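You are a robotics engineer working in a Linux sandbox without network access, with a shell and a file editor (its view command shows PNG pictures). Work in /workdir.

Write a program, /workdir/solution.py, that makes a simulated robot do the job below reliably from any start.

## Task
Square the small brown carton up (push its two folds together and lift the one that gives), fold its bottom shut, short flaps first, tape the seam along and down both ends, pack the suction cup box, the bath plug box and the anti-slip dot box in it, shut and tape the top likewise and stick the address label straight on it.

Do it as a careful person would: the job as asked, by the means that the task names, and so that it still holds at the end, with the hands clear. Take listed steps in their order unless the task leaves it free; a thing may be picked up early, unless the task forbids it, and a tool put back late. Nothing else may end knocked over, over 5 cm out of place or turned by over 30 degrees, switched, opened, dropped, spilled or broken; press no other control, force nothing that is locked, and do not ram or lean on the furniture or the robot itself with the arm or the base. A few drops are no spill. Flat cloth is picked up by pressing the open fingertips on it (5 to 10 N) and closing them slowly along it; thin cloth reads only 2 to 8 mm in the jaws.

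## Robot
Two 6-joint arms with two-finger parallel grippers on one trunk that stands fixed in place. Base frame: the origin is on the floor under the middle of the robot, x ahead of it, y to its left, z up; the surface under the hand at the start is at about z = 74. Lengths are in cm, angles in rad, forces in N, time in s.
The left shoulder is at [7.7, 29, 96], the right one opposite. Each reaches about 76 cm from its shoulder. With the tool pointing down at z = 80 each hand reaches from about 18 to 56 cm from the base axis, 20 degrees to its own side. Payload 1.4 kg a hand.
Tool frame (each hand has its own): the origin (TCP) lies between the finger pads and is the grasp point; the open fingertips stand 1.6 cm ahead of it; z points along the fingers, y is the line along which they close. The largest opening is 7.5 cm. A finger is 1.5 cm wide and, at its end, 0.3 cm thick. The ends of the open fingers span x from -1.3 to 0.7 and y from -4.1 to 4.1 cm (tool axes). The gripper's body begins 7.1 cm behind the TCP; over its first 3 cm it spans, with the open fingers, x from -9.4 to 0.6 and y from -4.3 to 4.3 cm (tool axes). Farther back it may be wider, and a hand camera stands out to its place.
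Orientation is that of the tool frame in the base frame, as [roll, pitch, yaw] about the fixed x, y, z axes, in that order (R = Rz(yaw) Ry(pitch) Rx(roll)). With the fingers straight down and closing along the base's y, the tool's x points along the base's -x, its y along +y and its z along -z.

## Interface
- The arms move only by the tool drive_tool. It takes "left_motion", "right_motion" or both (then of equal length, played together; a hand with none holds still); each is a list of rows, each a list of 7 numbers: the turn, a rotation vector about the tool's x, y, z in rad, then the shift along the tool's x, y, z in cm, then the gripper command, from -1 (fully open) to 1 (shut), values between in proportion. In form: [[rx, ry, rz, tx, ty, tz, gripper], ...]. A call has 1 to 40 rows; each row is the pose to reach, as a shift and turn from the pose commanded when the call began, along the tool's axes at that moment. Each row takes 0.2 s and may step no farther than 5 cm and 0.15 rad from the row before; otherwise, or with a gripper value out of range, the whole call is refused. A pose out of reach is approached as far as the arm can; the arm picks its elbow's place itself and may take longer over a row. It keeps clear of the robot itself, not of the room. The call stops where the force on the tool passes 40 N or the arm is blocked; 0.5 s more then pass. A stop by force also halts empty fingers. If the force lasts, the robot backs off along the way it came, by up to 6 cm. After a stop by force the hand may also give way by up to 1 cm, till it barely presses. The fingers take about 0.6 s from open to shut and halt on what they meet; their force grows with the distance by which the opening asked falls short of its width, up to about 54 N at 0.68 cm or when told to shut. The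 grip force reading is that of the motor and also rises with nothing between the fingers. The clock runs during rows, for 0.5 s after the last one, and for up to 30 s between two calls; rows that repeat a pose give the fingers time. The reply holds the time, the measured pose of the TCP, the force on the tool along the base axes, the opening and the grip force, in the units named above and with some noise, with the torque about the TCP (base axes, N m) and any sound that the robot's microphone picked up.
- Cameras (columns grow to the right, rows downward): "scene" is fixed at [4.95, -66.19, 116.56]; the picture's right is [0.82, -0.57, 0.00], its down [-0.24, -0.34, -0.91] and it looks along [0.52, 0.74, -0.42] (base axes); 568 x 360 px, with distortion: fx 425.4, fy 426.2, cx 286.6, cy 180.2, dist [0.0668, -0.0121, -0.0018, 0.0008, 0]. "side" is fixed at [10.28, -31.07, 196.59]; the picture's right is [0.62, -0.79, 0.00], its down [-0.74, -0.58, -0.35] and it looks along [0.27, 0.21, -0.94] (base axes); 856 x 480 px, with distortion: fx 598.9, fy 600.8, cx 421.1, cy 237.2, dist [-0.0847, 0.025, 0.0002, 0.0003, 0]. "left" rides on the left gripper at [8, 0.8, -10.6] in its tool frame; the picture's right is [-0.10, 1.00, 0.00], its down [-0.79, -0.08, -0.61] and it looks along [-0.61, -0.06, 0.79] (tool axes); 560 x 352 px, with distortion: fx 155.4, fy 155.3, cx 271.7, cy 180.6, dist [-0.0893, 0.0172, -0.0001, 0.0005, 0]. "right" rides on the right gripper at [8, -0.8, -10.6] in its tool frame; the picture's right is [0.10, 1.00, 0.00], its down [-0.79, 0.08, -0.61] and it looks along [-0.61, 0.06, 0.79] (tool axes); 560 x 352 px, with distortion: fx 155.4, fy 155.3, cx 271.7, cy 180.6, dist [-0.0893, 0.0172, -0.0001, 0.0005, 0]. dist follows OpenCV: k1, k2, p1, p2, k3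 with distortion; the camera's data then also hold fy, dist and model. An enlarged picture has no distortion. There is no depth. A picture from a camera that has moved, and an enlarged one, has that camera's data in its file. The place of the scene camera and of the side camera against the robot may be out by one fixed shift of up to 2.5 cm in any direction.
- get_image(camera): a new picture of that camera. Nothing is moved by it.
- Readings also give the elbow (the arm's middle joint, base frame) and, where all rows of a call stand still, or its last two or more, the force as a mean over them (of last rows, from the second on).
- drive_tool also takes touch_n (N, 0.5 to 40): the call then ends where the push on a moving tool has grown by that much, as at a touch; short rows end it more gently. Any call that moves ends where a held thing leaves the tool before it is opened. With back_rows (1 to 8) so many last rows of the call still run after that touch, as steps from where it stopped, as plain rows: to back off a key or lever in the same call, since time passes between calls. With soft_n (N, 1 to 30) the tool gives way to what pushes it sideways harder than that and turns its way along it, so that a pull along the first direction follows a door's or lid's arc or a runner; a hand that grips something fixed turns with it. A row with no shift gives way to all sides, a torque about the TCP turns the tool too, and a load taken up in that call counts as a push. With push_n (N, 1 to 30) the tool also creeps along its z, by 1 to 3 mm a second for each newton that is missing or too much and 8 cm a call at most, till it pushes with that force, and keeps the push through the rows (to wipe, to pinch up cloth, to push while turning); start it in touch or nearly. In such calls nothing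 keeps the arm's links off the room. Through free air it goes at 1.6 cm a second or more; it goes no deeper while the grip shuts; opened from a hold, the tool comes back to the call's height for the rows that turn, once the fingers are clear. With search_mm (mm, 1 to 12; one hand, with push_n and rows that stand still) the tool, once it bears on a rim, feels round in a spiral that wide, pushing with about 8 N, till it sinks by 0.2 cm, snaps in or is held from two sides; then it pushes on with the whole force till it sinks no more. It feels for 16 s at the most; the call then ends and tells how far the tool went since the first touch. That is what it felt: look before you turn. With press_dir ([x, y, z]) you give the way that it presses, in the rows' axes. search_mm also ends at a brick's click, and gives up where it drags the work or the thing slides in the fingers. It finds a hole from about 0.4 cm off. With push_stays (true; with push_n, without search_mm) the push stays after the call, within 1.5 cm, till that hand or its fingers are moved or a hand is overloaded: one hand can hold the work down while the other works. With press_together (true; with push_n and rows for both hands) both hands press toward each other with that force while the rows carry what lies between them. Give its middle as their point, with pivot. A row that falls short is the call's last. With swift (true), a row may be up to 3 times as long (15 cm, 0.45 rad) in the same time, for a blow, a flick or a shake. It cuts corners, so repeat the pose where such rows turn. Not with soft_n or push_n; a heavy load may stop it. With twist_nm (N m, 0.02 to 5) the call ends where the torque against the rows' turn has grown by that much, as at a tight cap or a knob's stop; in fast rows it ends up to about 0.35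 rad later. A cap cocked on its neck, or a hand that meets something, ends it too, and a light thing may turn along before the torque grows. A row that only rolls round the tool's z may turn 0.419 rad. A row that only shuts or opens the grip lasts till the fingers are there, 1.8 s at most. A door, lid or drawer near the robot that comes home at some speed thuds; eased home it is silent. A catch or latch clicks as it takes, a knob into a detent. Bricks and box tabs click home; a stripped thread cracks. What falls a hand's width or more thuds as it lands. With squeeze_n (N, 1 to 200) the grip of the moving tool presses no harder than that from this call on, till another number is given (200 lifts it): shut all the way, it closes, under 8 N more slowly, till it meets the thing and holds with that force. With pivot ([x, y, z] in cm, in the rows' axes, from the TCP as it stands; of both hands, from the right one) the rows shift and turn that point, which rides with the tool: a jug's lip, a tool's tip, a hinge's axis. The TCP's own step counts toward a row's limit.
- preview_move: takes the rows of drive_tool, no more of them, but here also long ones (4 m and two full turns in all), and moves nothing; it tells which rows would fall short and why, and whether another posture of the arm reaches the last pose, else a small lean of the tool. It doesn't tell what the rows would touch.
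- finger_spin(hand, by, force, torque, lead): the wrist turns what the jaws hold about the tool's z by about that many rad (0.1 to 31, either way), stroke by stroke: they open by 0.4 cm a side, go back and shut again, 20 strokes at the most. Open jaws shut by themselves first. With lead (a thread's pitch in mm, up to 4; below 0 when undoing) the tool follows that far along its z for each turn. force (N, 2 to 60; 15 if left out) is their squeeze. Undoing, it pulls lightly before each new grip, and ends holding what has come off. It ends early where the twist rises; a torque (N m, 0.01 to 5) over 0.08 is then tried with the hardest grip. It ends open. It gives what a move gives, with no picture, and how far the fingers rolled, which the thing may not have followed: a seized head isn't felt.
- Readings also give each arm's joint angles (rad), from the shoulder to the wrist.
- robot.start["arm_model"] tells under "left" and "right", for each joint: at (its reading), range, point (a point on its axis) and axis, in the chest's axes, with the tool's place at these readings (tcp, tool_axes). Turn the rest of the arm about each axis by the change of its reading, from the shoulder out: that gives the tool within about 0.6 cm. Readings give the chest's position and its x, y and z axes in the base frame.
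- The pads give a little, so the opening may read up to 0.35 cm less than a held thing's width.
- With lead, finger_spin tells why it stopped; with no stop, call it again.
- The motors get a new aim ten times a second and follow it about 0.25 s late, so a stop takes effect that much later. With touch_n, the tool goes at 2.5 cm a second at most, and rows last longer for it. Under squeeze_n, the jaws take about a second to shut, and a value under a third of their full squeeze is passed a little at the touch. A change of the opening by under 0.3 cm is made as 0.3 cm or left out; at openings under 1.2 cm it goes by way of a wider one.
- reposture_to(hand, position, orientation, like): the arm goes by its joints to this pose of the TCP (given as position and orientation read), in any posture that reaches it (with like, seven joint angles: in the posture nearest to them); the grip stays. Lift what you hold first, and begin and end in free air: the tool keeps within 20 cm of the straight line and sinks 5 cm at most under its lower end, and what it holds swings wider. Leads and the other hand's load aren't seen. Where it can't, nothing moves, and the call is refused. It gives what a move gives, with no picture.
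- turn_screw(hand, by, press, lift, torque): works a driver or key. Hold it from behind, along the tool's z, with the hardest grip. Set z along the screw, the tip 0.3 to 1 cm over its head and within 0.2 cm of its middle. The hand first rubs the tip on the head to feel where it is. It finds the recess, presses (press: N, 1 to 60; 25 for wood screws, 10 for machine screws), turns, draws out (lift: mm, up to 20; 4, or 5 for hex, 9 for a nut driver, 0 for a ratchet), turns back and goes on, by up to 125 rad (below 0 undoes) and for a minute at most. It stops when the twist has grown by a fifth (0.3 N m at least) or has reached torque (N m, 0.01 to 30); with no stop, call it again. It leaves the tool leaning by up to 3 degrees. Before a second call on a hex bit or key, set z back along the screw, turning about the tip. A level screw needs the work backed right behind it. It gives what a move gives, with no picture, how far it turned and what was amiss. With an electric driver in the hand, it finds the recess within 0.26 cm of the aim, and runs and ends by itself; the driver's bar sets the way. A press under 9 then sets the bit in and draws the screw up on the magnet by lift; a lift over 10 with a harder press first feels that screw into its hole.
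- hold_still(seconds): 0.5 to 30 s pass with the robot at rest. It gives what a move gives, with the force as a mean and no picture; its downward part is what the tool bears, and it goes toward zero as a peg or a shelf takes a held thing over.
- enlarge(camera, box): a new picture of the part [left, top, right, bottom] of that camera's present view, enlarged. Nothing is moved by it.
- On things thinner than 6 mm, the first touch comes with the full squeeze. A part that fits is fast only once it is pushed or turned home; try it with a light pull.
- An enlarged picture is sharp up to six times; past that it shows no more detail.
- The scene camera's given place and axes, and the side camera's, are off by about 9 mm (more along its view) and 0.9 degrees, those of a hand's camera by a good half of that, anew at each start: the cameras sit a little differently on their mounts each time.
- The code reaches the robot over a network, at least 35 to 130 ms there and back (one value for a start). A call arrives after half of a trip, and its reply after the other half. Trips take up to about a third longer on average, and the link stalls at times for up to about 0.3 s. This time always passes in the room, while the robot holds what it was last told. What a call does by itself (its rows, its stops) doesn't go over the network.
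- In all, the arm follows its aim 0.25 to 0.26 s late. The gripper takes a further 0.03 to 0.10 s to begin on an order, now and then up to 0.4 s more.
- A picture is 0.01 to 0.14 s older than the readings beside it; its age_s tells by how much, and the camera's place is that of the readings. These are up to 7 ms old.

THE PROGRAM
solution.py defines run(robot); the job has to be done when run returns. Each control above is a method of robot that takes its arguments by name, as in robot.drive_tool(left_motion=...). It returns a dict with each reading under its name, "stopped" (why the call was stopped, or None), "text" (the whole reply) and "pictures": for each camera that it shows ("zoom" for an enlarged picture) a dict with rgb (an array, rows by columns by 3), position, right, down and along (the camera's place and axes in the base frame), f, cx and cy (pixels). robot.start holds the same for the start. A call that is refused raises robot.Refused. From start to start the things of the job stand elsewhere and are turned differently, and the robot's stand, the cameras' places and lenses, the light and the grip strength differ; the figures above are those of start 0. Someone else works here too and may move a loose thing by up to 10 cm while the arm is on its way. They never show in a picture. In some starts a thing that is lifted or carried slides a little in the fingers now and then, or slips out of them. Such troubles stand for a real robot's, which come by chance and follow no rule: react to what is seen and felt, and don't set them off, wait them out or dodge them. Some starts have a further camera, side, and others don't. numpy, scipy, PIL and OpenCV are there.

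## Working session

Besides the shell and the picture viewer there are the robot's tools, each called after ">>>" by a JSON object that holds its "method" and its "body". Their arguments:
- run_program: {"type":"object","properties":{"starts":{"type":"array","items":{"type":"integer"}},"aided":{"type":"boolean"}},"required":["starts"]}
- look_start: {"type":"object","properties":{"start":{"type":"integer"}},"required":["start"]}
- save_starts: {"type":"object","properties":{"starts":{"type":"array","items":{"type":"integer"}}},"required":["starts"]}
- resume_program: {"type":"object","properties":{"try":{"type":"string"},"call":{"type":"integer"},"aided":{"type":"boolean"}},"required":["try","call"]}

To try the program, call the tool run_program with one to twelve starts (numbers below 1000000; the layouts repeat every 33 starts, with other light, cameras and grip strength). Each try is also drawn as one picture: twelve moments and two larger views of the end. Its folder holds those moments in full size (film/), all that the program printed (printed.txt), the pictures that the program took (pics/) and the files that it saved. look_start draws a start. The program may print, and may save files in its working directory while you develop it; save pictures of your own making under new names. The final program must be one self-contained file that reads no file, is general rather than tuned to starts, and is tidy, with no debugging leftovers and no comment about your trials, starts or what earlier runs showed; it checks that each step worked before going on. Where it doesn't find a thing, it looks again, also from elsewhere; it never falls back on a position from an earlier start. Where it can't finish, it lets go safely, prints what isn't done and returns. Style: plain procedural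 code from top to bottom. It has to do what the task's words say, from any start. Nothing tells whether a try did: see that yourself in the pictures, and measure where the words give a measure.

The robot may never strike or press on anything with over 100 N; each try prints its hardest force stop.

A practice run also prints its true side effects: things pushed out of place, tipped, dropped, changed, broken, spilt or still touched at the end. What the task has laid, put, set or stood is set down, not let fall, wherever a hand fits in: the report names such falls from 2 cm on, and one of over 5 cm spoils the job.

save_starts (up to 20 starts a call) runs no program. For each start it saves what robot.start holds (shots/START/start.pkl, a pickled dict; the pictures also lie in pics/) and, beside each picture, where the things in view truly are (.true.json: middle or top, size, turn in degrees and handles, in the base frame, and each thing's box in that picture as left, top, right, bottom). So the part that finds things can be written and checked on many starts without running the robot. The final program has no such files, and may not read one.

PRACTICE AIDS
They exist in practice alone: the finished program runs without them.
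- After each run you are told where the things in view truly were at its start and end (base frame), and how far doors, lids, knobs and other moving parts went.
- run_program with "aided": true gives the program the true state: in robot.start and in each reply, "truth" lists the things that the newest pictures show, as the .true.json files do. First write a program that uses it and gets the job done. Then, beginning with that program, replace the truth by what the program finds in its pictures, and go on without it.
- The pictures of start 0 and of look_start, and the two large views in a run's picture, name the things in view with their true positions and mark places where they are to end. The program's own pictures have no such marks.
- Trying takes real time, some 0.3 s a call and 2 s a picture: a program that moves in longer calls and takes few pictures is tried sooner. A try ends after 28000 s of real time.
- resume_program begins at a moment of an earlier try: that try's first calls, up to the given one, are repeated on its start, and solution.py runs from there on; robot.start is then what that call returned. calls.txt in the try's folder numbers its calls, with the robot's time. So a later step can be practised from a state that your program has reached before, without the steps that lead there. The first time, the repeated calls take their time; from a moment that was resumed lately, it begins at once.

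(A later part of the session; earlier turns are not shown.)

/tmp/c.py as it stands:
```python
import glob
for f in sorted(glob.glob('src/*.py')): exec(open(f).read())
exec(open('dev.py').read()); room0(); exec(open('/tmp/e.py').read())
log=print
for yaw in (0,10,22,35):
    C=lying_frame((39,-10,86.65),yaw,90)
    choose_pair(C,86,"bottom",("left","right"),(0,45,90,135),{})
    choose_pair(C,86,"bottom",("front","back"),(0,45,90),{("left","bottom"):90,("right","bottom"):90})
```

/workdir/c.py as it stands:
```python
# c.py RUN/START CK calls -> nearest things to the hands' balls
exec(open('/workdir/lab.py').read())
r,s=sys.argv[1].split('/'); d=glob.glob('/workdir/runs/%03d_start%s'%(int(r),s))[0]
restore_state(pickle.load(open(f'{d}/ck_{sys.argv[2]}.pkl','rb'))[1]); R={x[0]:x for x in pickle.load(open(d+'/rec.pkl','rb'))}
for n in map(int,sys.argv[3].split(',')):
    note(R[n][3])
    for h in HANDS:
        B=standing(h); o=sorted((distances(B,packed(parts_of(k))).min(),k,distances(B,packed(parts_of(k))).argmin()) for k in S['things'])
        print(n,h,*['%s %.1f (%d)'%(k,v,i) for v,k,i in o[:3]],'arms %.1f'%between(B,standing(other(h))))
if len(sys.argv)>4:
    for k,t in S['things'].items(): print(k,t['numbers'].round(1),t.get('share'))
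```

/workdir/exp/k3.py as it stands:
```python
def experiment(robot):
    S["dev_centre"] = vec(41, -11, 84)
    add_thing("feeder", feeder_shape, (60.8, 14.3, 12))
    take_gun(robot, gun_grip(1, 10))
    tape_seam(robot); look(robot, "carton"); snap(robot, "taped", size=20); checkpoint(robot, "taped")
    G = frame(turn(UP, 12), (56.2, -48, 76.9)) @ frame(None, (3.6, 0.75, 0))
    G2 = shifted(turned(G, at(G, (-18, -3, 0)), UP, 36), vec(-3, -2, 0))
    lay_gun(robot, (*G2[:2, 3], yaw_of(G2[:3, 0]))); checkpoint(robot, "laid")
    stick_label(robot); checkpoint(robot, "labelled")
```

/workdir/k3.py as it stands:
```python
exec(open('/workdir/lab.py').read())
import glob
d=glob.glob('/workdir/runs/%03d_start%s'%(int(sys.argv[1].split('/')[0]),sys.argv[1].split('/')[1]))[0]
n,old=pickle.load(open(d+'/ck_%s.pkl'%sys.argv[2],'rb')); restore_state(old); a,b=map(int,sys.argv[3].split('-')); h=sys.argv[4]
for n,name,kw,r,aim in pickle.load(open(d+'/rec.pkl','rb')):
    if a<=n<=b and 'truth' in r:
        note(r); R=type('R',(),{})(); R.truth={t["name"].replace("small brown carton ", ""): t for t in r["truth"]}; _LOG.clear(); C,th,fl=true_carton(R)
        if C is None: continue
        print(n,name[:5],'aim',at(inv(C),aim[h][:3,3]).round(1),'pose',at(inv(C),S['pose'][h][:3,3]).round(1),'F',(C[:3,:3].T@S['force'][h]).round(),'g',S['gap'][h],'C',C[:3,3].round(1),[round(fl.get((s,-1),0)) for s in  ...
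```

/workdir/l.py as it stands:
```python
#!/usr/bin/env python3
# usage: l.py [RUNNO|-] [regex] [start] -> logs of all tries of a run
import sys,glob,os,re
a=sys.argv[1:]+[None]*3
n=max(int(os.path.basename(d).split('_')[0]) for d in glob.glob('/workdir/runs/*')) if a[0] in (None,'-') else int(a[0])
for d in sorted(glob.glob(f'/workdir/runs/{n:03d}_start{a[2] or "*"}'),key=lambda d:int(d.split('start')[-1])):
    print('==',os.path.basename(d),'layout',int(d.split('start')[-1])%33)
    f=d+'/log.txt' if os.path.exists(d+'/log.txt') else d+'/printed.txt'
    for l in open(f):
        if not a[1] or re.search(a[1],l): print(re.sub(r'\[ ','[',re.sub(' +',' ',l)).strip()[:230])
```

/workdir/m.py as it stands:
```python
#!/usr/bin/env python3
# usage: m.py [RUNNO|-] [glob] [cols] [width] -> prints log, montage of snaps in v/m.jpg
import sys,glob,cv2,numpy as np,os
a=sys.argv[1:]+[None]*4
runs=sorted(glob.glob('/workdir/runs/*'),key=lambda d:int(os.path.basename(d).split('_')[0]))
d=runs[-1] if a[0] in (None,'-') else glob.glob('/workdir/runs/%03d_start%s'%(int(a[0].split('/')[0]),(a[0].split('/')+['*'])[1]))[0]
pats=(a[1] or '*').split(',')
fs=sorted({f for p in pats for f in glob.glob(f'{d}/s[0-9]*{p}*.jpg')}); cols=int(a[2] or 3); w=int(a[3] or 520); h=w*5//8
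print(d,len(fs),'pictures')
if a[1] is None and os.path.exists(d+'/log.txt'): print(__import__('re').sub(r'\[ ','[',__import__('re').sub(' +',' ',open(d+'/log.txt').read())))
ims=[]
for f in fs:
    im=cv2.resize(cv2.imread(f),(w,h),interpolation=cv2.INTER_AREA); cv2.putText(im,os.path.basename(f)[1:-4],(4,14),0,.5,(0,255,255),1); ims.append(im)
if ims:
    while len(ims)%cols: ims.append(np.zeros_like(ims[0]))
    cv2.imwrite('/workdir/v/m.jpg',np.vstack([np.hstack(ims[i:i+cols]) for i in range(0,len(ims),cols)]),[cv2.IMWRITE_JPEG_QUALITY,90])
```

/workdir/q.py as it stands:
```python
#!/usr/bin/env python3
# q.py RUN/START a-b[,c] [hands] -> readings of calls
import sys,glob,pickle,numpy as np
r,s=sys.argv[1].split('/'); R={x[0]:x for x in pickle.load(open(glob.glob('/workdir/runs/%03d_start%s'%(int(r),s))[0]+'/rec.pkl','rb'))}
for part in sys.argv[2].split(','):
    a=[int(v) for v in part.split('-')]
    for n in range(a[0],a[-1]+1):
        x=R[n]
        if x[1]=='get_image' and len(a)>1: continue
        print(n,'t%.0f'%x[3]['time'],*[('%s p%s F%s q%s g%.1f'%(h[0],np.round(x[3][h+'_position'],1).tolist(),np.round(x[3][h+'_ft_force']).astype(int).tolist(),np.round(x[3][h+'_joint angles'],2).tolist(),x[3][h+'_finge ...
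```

```bash
cd /workdir && export OMP_NUM_THREADS=1 && ./l.py 64 | grep -v roll | cut -c1-200
```

```text
== 064_start103 layout 4
! ==== 6 pack the suction cup box t422 ck s6 call 195
! places 30 [42. -8. 58.] 5.6 [42. -6. 52.] 4.9
! pinch 6.2 right [0, -3.5, -30, 1] 15 [42. -8. 58.]
#207 t448 pinched R p[40.9 -19.5 91.6] e[0.2 -0. 0.6] a1.1 F[-1 0 -2] g0.3
#208 t452 set R p[49. -3.1 90.6] e[0.1 -0. 0.3] a0.6 F[2 1 2] g0.2
wall 93 | 0 1 0 -0 | LOW 91 ? 102 102 [41.9 -7.9 79.3] yaw 58 tip 0
#214 see carton [42. -7.8] [58. 93. 0. 2. -0. -0. -0.] err [0.1 0.1] [0 0 0 1 0 0] s80 n266 d0.10 [74, 41]
#219 see carton [42. -7.9] [58. 92. -0. 2. 0. -0. -0.] err [0.1 0. ] [0 0 -1 1 0 0] s89 n260 d0.08 [82, 43]
! shift suction cup box left spare 2.0 bonus -0.8 [38. 23. 35.] [35. -25. 330.]
#226 t474 gripped L p[38.6 22.8 77. ] e[0.4 -0.2 0.1] a0.6 F[0 0 1] g5.1
#234 see suction [35.2 -24.8] [-26.] err [0.1 -0.1] [5] s51 n53 d0.15
#241 see suction [35.2 -24.9] [-31.] err [0.1 -0.2] [0] s77 n65 d0.12
#246 t511 gripped R p[34.7 -24.6 77.1] e[-0.3 0.1 -0.2] a0.6 F[1 0 0] g5.1
#252 see in hand [-0. -0.3] [0. 0. 0. 0.1] s70 n37 d1.42
lowered [-0.01 0.1 0.91]
boxes suct [4.1 -0.1 -1. ] 0
shows blue [0.46]
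boxes suct [3.2 0.1 -1.6] 2
! ==== 7 pack the bath plug box t531 ck s7 call 265
! shift bath plug box left spare 1.8 bonus -0.8 [55. 30. 55.] [35. -25. 330.]
#274 t544 gripped L p[54.7 30. 76. ] e[-0.1 0. -0.1] a0.2 F[0 0 0] g5.4
#284 see bath pl [35.2 -24.9] [-27.] err [0.1 -0.1] [3] s48 n46 d0.17
#290 see bath pl [35.3 -24.8] [-31.] err [0.2 -0. ] [-1] s50 n60 d0.13
#293 t576 gripped R p[37.1 -25.9 76.4] e[-0.2 0.2 -0.2] a0.5 F[-1 1 0] g5.4
#300 see in hand [0. -0.9] [-0. 0.1 -0. 0.1] s69 n29 d3.11
lowered [1.35 0.04 2.22]
boxes suct [3.3 0.1 -2.2] 3 bath [-2.2 -7.2 -0.1] 0
#309 see in hand [-0. -0.3] [0. 0.2 0. -0.1] s62 n29 d2.94
lowered [1.2 0.26 2.2 ]
boxes suct [3.3 0.1 -2.5] 4 bath [-2.2 -7.1 -0.3] -1
#318 see in hand [0. -1.2] [-0. 0.1 -0. -0. ] s65 n34 d2.91
lowered [0.45 0.02 1.22]
boxes suct [3.6 0.1 -2.7] 6 bath [-2.6 -7.1 -1.4] -1
!! FAILED pack the bath plug box the box does not reach the carton's floor
#334 see carton [43.2 -8.8] [61. 92. -2. 0. 0. 0. -0.] err [0.1 -0. ] [0 0 0 0 0 0] s94 n279 d0.09 [87, 87, 82, 81, 77, 61, 67, 49, 52, 56]
! places 30 [42. -8. 58.] 5.6 [42. -6. 52.] 4.9
! pinch 7.6 right [1, 0, 0, -1] 0 [42. -8. 58.]
#341 t682 pinched R p[39.5 -15.5 89.6] e[-0.2 0. -0.5] a0.6 F[0 0 1] g0.3
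#342 t686 set R p[38.1 -14.8 89.7] e[-0.2 -0.2 -0.6] a0.8 F[1 0 0] g0.3
wall 93 | -1 0 0 -0 | [41.9 -8.4 79.3] yaw 58 tip 0
#348 see carton [41.9 -8.4] [58. 92. -1. 1. 2. 1. -0.] err [0.1 0.1] [1 0 0 0 2 1] s89 n215 d0.09 [81, 80]
#353 see carton [42. -8.4] [58. 92. -2. 1. 1. 0. -0.] err [0.1 0. ] [0 -1 0 0 1 0] s91 n284 d0.08 [84, 84]
#361 t707 gripped R p[37.2 -26.1 76.4] e[-0.2 0.1 -0.1] a0.6 F[1 0 0] g5.4
#368 see in hand [0. -0.7] [-0. 0.2 -0. 0. ] s64 n28 d2.97
lowered [0.27 0.05 0.93]
boxes suct [3.7 0.1 -2.7] 5 bath [-2.4 -7.2 -1.7] 0
shows yellow [0. 0.14]
!! FAILED pack the bath plug box the bath plug box is not in the carton
#387 see carton [41.3 -8.5] [59. 92. -2. 1. -0. -1. -0.] err [0.1 0. ] [0 0 0 1 0 -1] s89 n323 d0.08 [83, 78, 79, 78, 75, 60, 69, 51, 55, 55]
shows yellow [0.16]
boxes suct [4.4 0.2 -2.7] 6 bath [-2.2 -7.2 -3. ] 0
! ==== 8 pack the anti-slip dot box t746 ck s8 call 389
! shift anti-slip dot box left spare 0.6 bonus -0.8 [35. 40. 34.] [35. -25. 330.]
#397 t778 gripped L p[35.3 40.2 76.1] e[0.6 0.2 0.2] a1.1 F[0 -1 0] g4.4
#417 t809 gripped R p[31.4 -22.2 76.4] e[-0.1 0. 0. ] a0.6 F[-1 -1 1] g4.4
#423 see in hand [-0. -0.] [0. 0. 0. 0.1] s60 n30 d1.93
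lowered [-0.2 -0.22 -0.22]
boxes suct [4.3 0.1 -2.7] 7 bath [-2.2 -7.2 -3. ] 0 anti [-3. 4.3 -3.1] -1
shows green [0.3]
boxes suct [4.2 0.2 -2.7] 6 bath [-2.2 -7.2 -3. ] 0 anti [-2.9 4.2 -3.2] -1
! ==== 9 fold the short top flaps t831 ck s9 call 435
! short 0.80 (-3.5, -1, 0, -20, 0) (-3.5, -1, 0, 20, 0)
pinched wall 93 | ? 0 150 144 | [40.9 -8.6 79.2] yaw 59 tip 0
#451 t859 L p[30.7 -6.6 81.7] e[0.7 -0.6 0.7] a2.2 F[-3 1 2] g2.7 R p[47.5 -17. 81.5] e[-0.4 0.1 0.5] a0.7 F[3 0 5] g3.2
#457 see carton [41. -8.6] [60. 92. -3. 1. 92. 84. -0.] err [0.1 -0. ] [0 -1 -2 0 2 -1] s88 n276 d0.08 [82, 79, 78, 80]
! ==== 10 fold the long top flaps t862 ck s10 call 457
! long 0.70 (1, 30, -20) (-1, 40, 0)
push 4.3999999999999995 8 wall 92 | 45 49 88 88 | [40.7 -8.8 79.2] yaw 60 tip 0
push 4.3999999999999995 10 wall 92 | 58 50 88 88 | [40.4 -9. 79.2] yaw 61 tip 0
#469 drive_tool stopped in row 5 (right hand): the force on the tool passed its limit at 42 N (the readings are from after the stop); the commanded pose is now the measured one
push 0 2 wall 92 | 56 43 89 88 | [40.4 -9. 79.2] yaw 61 tip 0
#475 see carton [40.8 -8.7] [62. 91. 41. 25. 94. 83. -0.] err [0.1 0. ] [0 0 1 0 5 -3] s89 n194 d0.08 [73, 80, 68]
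!! FAILED fold the long top flaps the long flaps do not stay half shut
#483 see carton [40.8 -8.7] [62. 91. 40. 25. 94. 84. -0.] err [0.1 0. ] [0 0 1 0 6 -2] s93 n271 d0.08 [86, 62, 61, 65, 73, 69, 82, 78, 64, 36]
! long 0.70 (1, 30, -20) (-1, 40, 0)
push 4.3999999999999995 8 wall 92 | 61 56 89 88 | [40.7 -8.8 79.2] yaw 62 tip 0
push 0 2 wall 92 | 59 90 90 90 | [40.7 -8.8 79.2] yaw 62 tip 0
#496 drive_tool stopped in row 9 (right hand): the held thing left the tool; the commanded pose is now the measured one
#501 see carton [40.8 -8.7] [62. 91. 40. 51. 94. 85. -0.] err [0.1 0. ] [0 -1 1 0 6 -3] s87 n223 d0.07 [79, 68, 73]
! ==== 11 tape the top t964 ck s11 call 501
#511 t983 gripped R p[51.9 -46.4 76.1] e[-0.1 -0.1 -0.1] a0.3 F[3 0 1] g2.2
! straddle (8, 30, 1) 0.05
#521 see carton [40.8 -9. ] [64. 90. 91. 92. 88. 90. -0.] err [0.2 -0. ] [0 -2 2 2 -3 0] s83 n182 d0.09 [74, 67, 72]
#525 see in hand [0. -0.4] [0.3 0.2 0. -0. ] s64 n118 d1.87 ck ready90 call 525
#527 drive_tool heard: rip, snap, rip
#528 drive_tool heard: rip, rip
#530 drive_tool heard: rip, rip
#535 drive_tool heard: rip, rip, rip
#536 drive_tool heard: rip
#539 drive_tool heard: rip
#540 drive_tool heard: rip
#545 drive_tool heard: snap
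#552 see carton [40.6 -9. ] [64. 90. 91. 89. 88. 89. -0.] err [0. -0.] [1 -1 2 -1 -2 -1] s85 n165 d0.11 [76, 68, 78, 75]
shows tape [1. 0.8 0. ]
! ==== 12 put the tape gun back t1059 ck s12 call 552
! shift gun right spare 1.8 bonus -0.2 [56. -39. 42.] [63. -40. 359.]
#562 t1079 gripped R p[51.5 -47.1 76.4] e[0. -0.3 0.1] a0.5 F[-1 0 1] g2.2
! ==== 13 stick the label on t1087 ck s13 call 571
! label (np.float64(1.4460556433367773), (1, 15, 0)) 1.09 (-1, 15, 20)
#580 t1106 pinched L p[62.6 24. 82.4] e[0.3 0.2 1. ] a1.7 F[0 0 0] g0.0
address label [67.3, 22.6, 81.9] -103.00 1 [81.5, 82.4]
#583 t1111 peeled L p[57.5 25.1 91.7] e[-0.1 0.2 -0.3] a0.5 F[2 0 -2] g0.0
address label [61.8, 23.6, 89.6] -103.00 26 [87.6, 91.6] ck peeled call 585
address label [39.2, -12.4, 89.6] -117.00 42 [86.4, 92.8]
address label [39.4, -11.9, 85.3] -117.00 1 [84.5, 86.2]
address label [39.4, -12.0, 85.3] -116.00 0 [84.4, 86.2]
address label [39.2, -11.9, 84.5] -116.00 0 [84.4, 84.5]
want [39.23 -11.82 84.45] -25.92
LEFT []
real time 1586 s, calls 614, sim 1161 s
```

View /workdir/runs/064_start103/film.png

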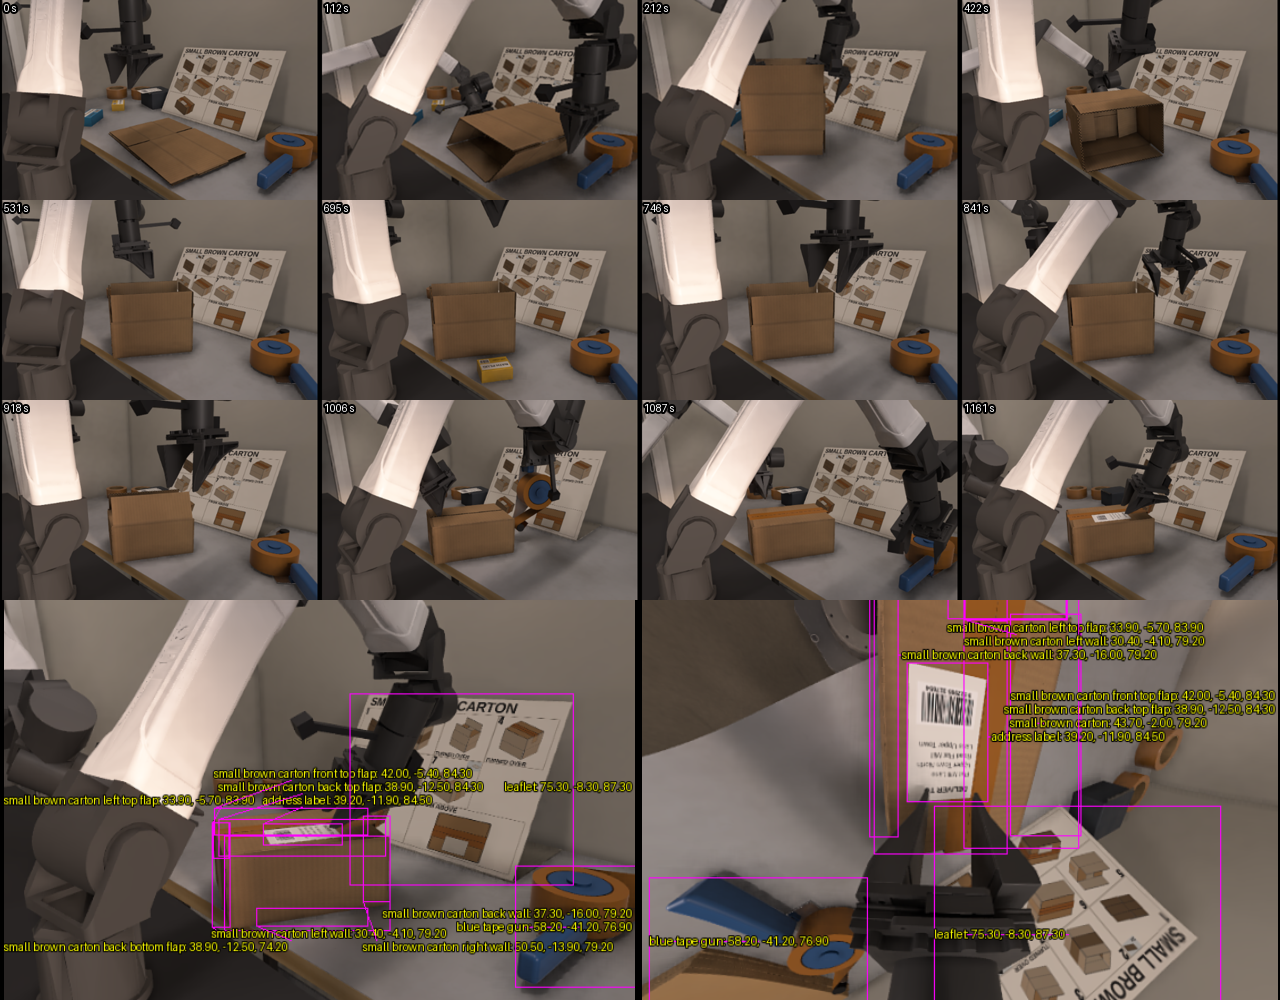

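```bash
cd /workdir && export OMP_NUM_THREADS=1 && python c.py 64/103 s11 467,468,469,492,493,494 | cut -c1-220; python k3.py 64/103 s7 253-262 right; ls runs/064_start103/*.jpg | xargs -n1 basename | tr '\n' ' '; ./m.py 64/103 's[456]*' 4 400
```

```text
467 left carton -0.1 (0) table 11.8 (2) leaflet 21.7 (14) arms 3.4
467 right carton 0.2 (3) table 11.0 (1) gun 17.6 (15) arms 3.4
468 left carton -0.2 (0) table 11.5 (2) leaflet 21.3 (14) arms 4.3
468 right carton 0.2 (3) table 10.7 (1) gun 17.2 (15) arms 4.3
469 left carton -0.2 (0) table 11.9 (2) leaflet 21.3 (14) arms 4.2
469 right carton 0.5 (1) table 11.2 (1) gun 17.2 (15) arms 4.2
492 left carton -0.3 (2) table 10.8 (2) leaflet 20.8 (14) arms 5.7
492 right carton -0.4 (2) table 9.6 (3) gun 16.6 (15) arms 5.7
493 left carton -0.2 (2) table 10.6 (2) leaflet 20.7 (14) arms 5.9
493 right carton 0.1 (3) table 8.1 (3) gun 15.9 (15) arms 5.9
494 left carton -0.2 (2) table 10.5 (2) leaflet 20.5 (14) arms 6.8
494 right carton -0.4 (4) table 6.2 (3) gun 14.9 (15) arms 6.8
253 drive aim [ 0.1 -0.7 17.6] pose [ 3.5 -0.4  1. ] F [-1. -0.  0.] g 5.08 C [41.8 -7.9 79.2] [91, 91, 102, 102] suct [ 3.7  0.1 -0.4]
254 drive aim [ 3.8 -0.7  1.3] pose [ 3.4 -0.4  1. ] F [-1. -0.  0.] g 5.08 C [41.8 -7.9 79.2] [91, 91, 102, 102] suct [ 3.7  0.1 -0.4]
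255 drive aim [ 3.8 -0.7  1.3] pose [ 3.8 -0.6  1.4] F [-2.  1.  0.] g 5.08 C [41.8 -7.9 79.2] [91, 91, 102, 102] suct [ 4.1  0.  -0. ]
256 drive aim [ 4.  -0.8  1.6] pose [ 3.9 -0.6  0.4] F [-0.  2.  5.] g 5.08 C [41.8 -7.9 79.2] [91, 91, 98, 99] suct [ 4.1 -0.1 -1. ]
257 drive aim [ 3.7 -0.9 -0.6] pose [ 3.7 -0.7 -0.1] F [ 1. -0.  2.] g 5.87 C [41.9 -7.5 79.3] [91, 91, 98, 98] suct [ 3.9 -0.  -1.7]
258 drive aim [ 3.7 -0.9 -0.6] pose [ 2.4 -0.4  2.5] F [ 3. -2. -1.] g 5.87 C [41.9 -7.6 79.2] [91, 91, 98, 98] suct [ 3.2  0.1 -1.6]
259 drive aim [ 2.5 -0.5  2.8] pose [-0.1 -0.8 17.5] F [-3.  1. -3.] g 5.87 C [41.9 -7.6 79.2] [91, 91, 0, 98] suct [ 3.2  0.1 -1.6]
260 get_i aim [-0.2 -0.8 17.7] pose [-0.1 -0.8 17.5] F [-3.  1. -3.] g 5.87 C [41.9 -7.6 79.2] [91, 91, 0, 98] suct [ 3.2  0.1 -1.6]
261 get_i aim [-0.2 -0.8 17.7] pose [-0.1 -0.8 17.5] F [-3.  1. -3.] g 5.87 C [41.9 -7.6 79.2] [91, 91, 0, 98] suct [ 3.2  0.1 -1.6]
262 get_i aim [-0.2 -0.8 17.7] pose [-0.1 -0.8 17.5] F [-3.  1. -3.] g 5.87 C [41.9 -7.6 79.2] [91, 91, 0, 98] suct [ 3.2  0.1 -1.6]
s264_in_left.jpg s265_in_right.jpg s388_in_left.jpg s389_in_right.jpg s434_in_left.jpg s435_in_right.jpg s531_top_scene.jpg s541_down_scene.jpg s581_pinched_scene.jpg s582_pinched_left.jpg s584_peeled_scene.jpg s585_peeled_left.jpg s587_over_scene.jpg s592_laid_scene.jpg s597_pressed_scene.jpg s613_done_scene.jpg s614_done_right.jpg /workdir/runs/064_start103 0 pictures
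```

View /workdir/v/m.jpg

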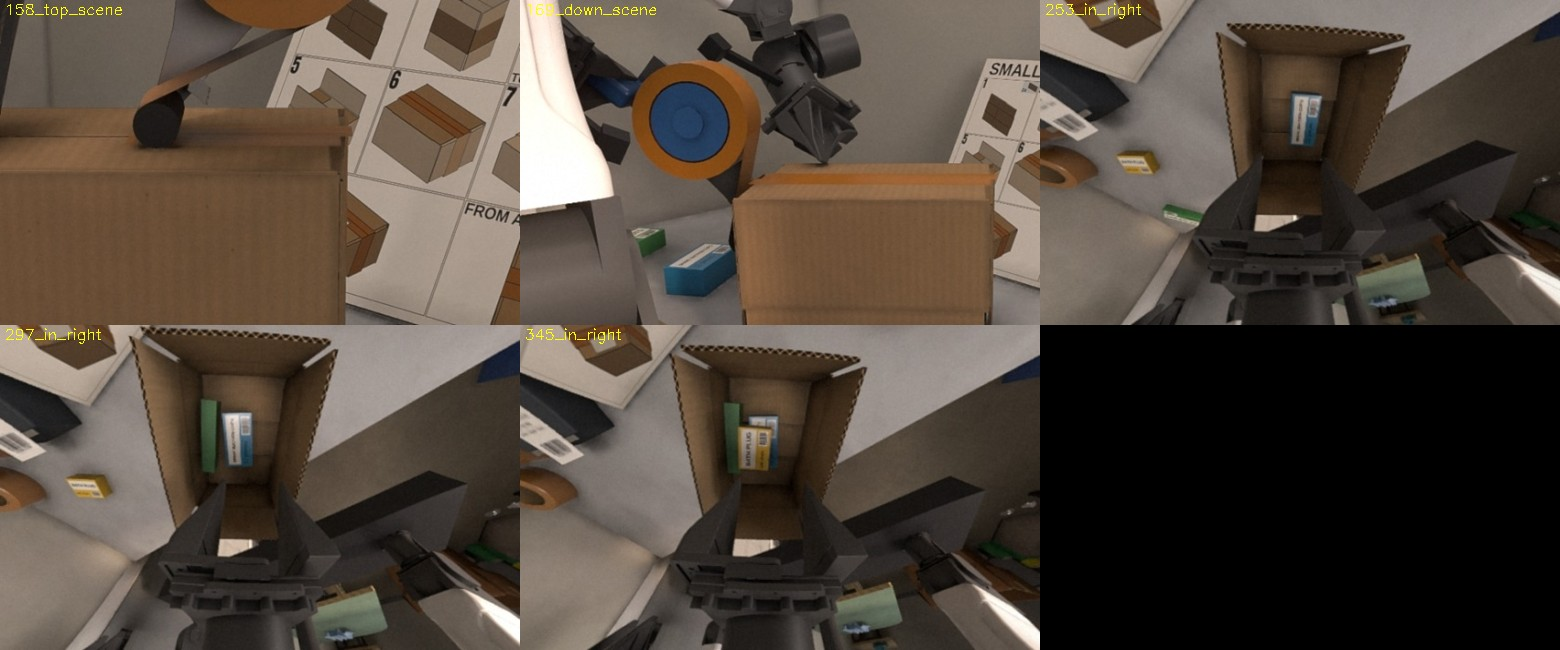

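```bash
cd /workdir && export OMP_NUM_THREADS=1 && cat m.py | head -20; python - <<'E'
import cv2,numpy as np
d='runs/064_start103/'
fs=['s265_in_right','s389_in_right','s435_in_right','s531_top_scene','s541_down_scene','s582_pinched_left','s581_pinched_scene','s614_done_right']
ims=[cv2.resize(cv2.imread(d+f+'.jpg'),(420,262)) for f in fs]
cv2.imwrite('v/m.jpg',np.vstack([np.hstack(ims[:4]),np.hstack(ims[4:])]))
E
```

```text
#!/usr/bin/env python3
# usage: m.py [RUNNO|-] [glob] [cols] [width] -> prints log, montage of snaps in v/m.jpg
import sys,glob,cv2,numpy as np,os
a=sys.argv[1:]+[None]*4
runs=sorted(glob.glob('/workdir/runs/*'),key=lambda d:int(os.path.basename(d).split('_')[0]))
d=runs[-1] if a[0] in (None,'-') else glob.glob('/workdir/runs/%03d_start%s'%(int(a[0].split('/')[0]),(a[0].split('/')+['*'])[1]))[0]
pats=(a[1] or '*').split(',')
fs=sorted({f for p in pats for f in glob.glob(f'{d}/s[0-9]*{p}*.jpg')}); cols=int(a[2] or 3); w=int(a[3] or 520); h=w*5//8
print(d,len(fs),'pictures')
if a[1] is None and os.path.exists(d+'/log.txt'): print(__import__('re').sub(r'\[ ','[',__import__('re').sub(' +',' ',open(d+'/log.txt').read())))
ims=[]
for f in fs:
    im=cv2.resize(cv2.imread(f),(w,h),interpolation=cv2.INTER_AREA); cv2.putText(im,os.path.basename(f)[1:-4],(4,14),0,.5,(0,255,255),1); ims.append(im)
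if ims:
    while len(ims)%cols: ims.append(np.zeros_like(ims[0]))
    cv2.imwrite('/workdir/v/m.jpg',np.vstack([np.hstack(ims[i:i+cols]) for i in range(0,len(ims),cols)]),[cv2.IMWRITE_JPEG_QUALITY,90])
```

View /workdir/v/m.jpg

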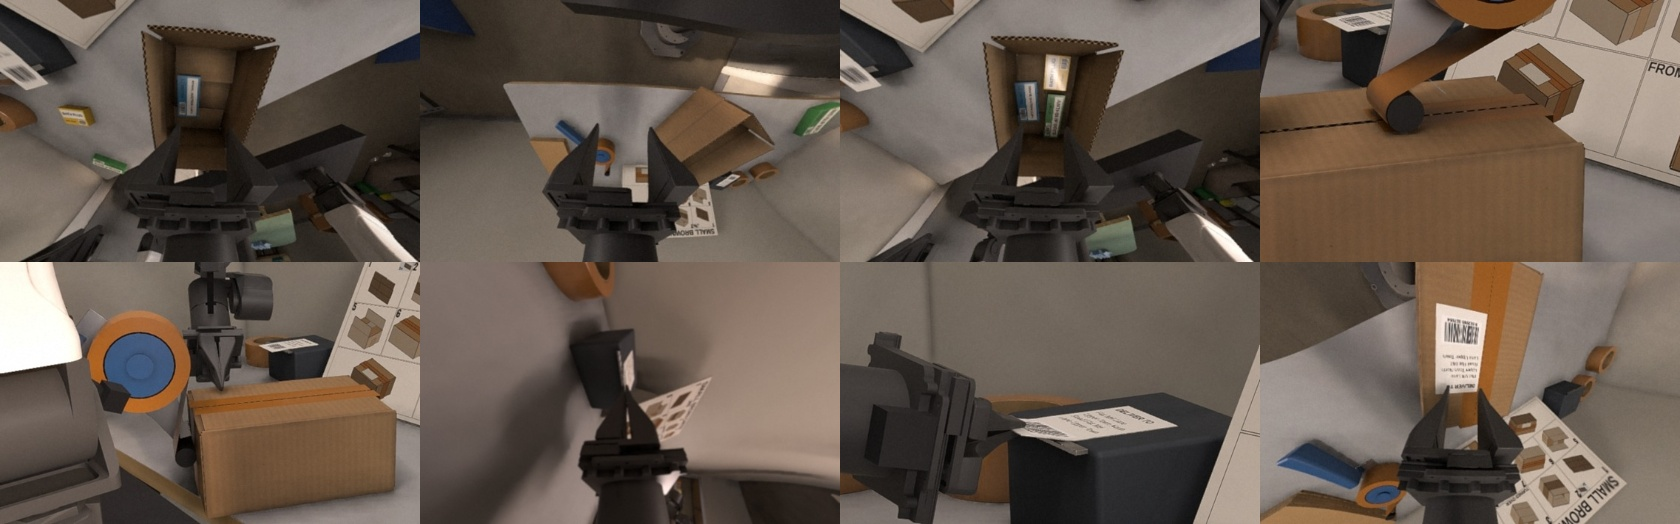

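```bash
cd /workdir && export OMP_NUM_THREADS=1 && ./l.py 64 "roll|heard" | cut -c1-130; ./q.py 64/103 467-469,492-494,577-580
```

```text
== 064_start103 layout 4
#526 roll [-13.5 -5. 0. 0. 0. ] -> [-13.2 0.4 -5.3] 1 gun [0.4 0.2 0. ]
#527 drive_tool heard: rip, snap, rip
#527 roll [-12.5 -4.7 0. 7. 0. ] -> [-11.9 0.2 -4.7] 1 gun [-0. 0.3 0.1]
#528 drive_tool heard: rip, rip
#528 roll [-12.5 -0.5 0. 5. 3. ] -> [-8.4 -0.3 1.5] 6 gun [0.3 0.2 0.1]
#529 roll [-12.2 0.8 0. 3. 3. ] -> [-8.5 -0. 1.6] 6 gun [0.4 0.1 0. ]
#530 drive_tool heard: rip, rip
#530 roll [-3. 1.2 0. 2. -7. ] -> [-1.2 0.2 1.2] 3 gun [0.4 0. 0.2]
#535 drive_tool heard: rip, rip, rip
#535 roll [8. 1.2 -48. 0. -7. ] -> [7.5 0.2 1.2] -49 gun [0.5 -0.1 -0.2]
#536 drive_tool heard: rip
#536 roll [12. 1.2 -48. -1. -6. ] -> [10.7 0.8 1.2] -50 gun [0.4 -0.1 -0.3]
#537 roll [12. 1.2 -48. 1. -6. ] -> [13.7 0.5 -1.2] -44 gun [0.4 -0.1 -0.3]
#539 drive_tool heard: rip
#539 roll [12.5 -2. -48. -6. -1. ] -> [12.3 0.3 -2.2] -48 gun [0.8 -0.2 -0.3]
#540 drive_tool heard: rip
#540 roll [12.5 -5. -48. -6. 0. ] -> [12.3 0.1 -4.9] -48 gun [0.9 -0.2 -0.4]
#542 roll [13. -5. -48. 0. 0.] -> [13.3 -0.2 -5. ] -48 gun [0.4 -0.2 -0.3]
#543 roll [19.5 -5. -18. 0. 0. ] -> [19.4 0.8 -5.8] -18 gun [0.4 -0. -0.3]
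#545 drive_tool heard: snap
#545 roll [19.5 6. -10. 0. 0. ] -> [19.5 0.1 5.9] -10 gun [0.7 -0.1 -0.2]
467 t887 l p[41.9 -4.0 88.0] F[2 4 3] q[0.57 0.81 0.0 1.19 0.82 1.05 0.23] g5.3 r p[38.0 -14.0 87.7] F[-4 -6 2] q[0.15 0.21 0.0 2.22 0.27 1.04 0.79] g6.0
468 t889 l p[42.3 -3.7 87.7] F[1 2 15] q[0.56 0.81 0.0 1.21 0.8 1.03 0.24] g5.2 r p[37.9 -14.2 87.5] F[-6 -11 24] q[0.13 0.21 0.0 2.24 0.23 1.02 0.79] g5.9
469 t890 l p[42.2 -4.0 88.2] F[0 0 4] q[0.55 0.8 0.0 1.24 0.75 0.98 0.26] g5.2 r p[37.6 -14.2 88.0] F[-1 -2 2] q[0.1 0.21 0.0 2.26 0.21 0.94 0.81] g6.0
492 t952 l p[42.7 -2.7 87.0] F[4 6 9] q[0.56 0.8 0.0 1.23 0.79 1.12 0.27] g5.3 r p[38.0 -14.9 86.2] F[-6 -6 2] q[0.15 0.24 0.0 2.21 0.29 1.09 0.73] g6.0
493 t953 l p[42.9 -2.5 86.7] F[0 4 17] q[0.56 0.79 0.0 1.25 0.77 1.13 0.27] g5.2 r p[38.2 -14.7 84.9] F[-2 0 8] q[0.15 0.28 0.0 2.24 0.19 1.08 0.73] g6.0
494 t955 l p[43.0 -2.3 86.6] F[-4 5 26] q[0.54 0.78 0.0 1.28 0.74 1.1 0.28] g5.2 r p[38.2 -14.8 82.9] F[-3 -4 20] q[0.14 0.34 0.0 2.27 0.11 1.06 0.73] g6.0
577 t1103 l p[63.8 23.9 80.5] F[-3 1 2] q[0.18 0.98 0.0 1.94 -1.03 1.56 -1.56] g3.0 r p[51.3 -42.2 80.3] F[2 0 -1] q[-0.28 0.66 0.0 1.69 0.32 1.46 -0.25] g6.1
578 t1104 l p[63.7 23.9 80.1] F[-2 1 3] q[0.18 0.99 0.0 1.94 -1.04 1.56 -1.56] g3.0 r p[51.3 -42.2 80.3] F[2 0 -1] q[-0.28 0.66 0.0 1.69 0.32 1.46 -0.25] g6.1
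579 t1104 l p[63.7 23.9 80.0] F[0 1 1] q[0.18 1.0 0.0 1.94 -1.05 1.56 -1.56] g3.0 r p[51.3 -42.2 80.3] F[3 0 -1] q[-0.28 0.66 0.0 1.69 0.32 1.46 -0.25] g6.1
580 t1106 l p[63.7 23.9 80.3] F[0 0 0] q[0.18 1.0 0.0 1.95 -1.07 1.56 -1.55] g0.0 r p[51.3 -42.2 80.3] F[2 1 0] q[-0.28 0.66 0.0 1.69 0.32 1.46 -0.25] g6.1
```

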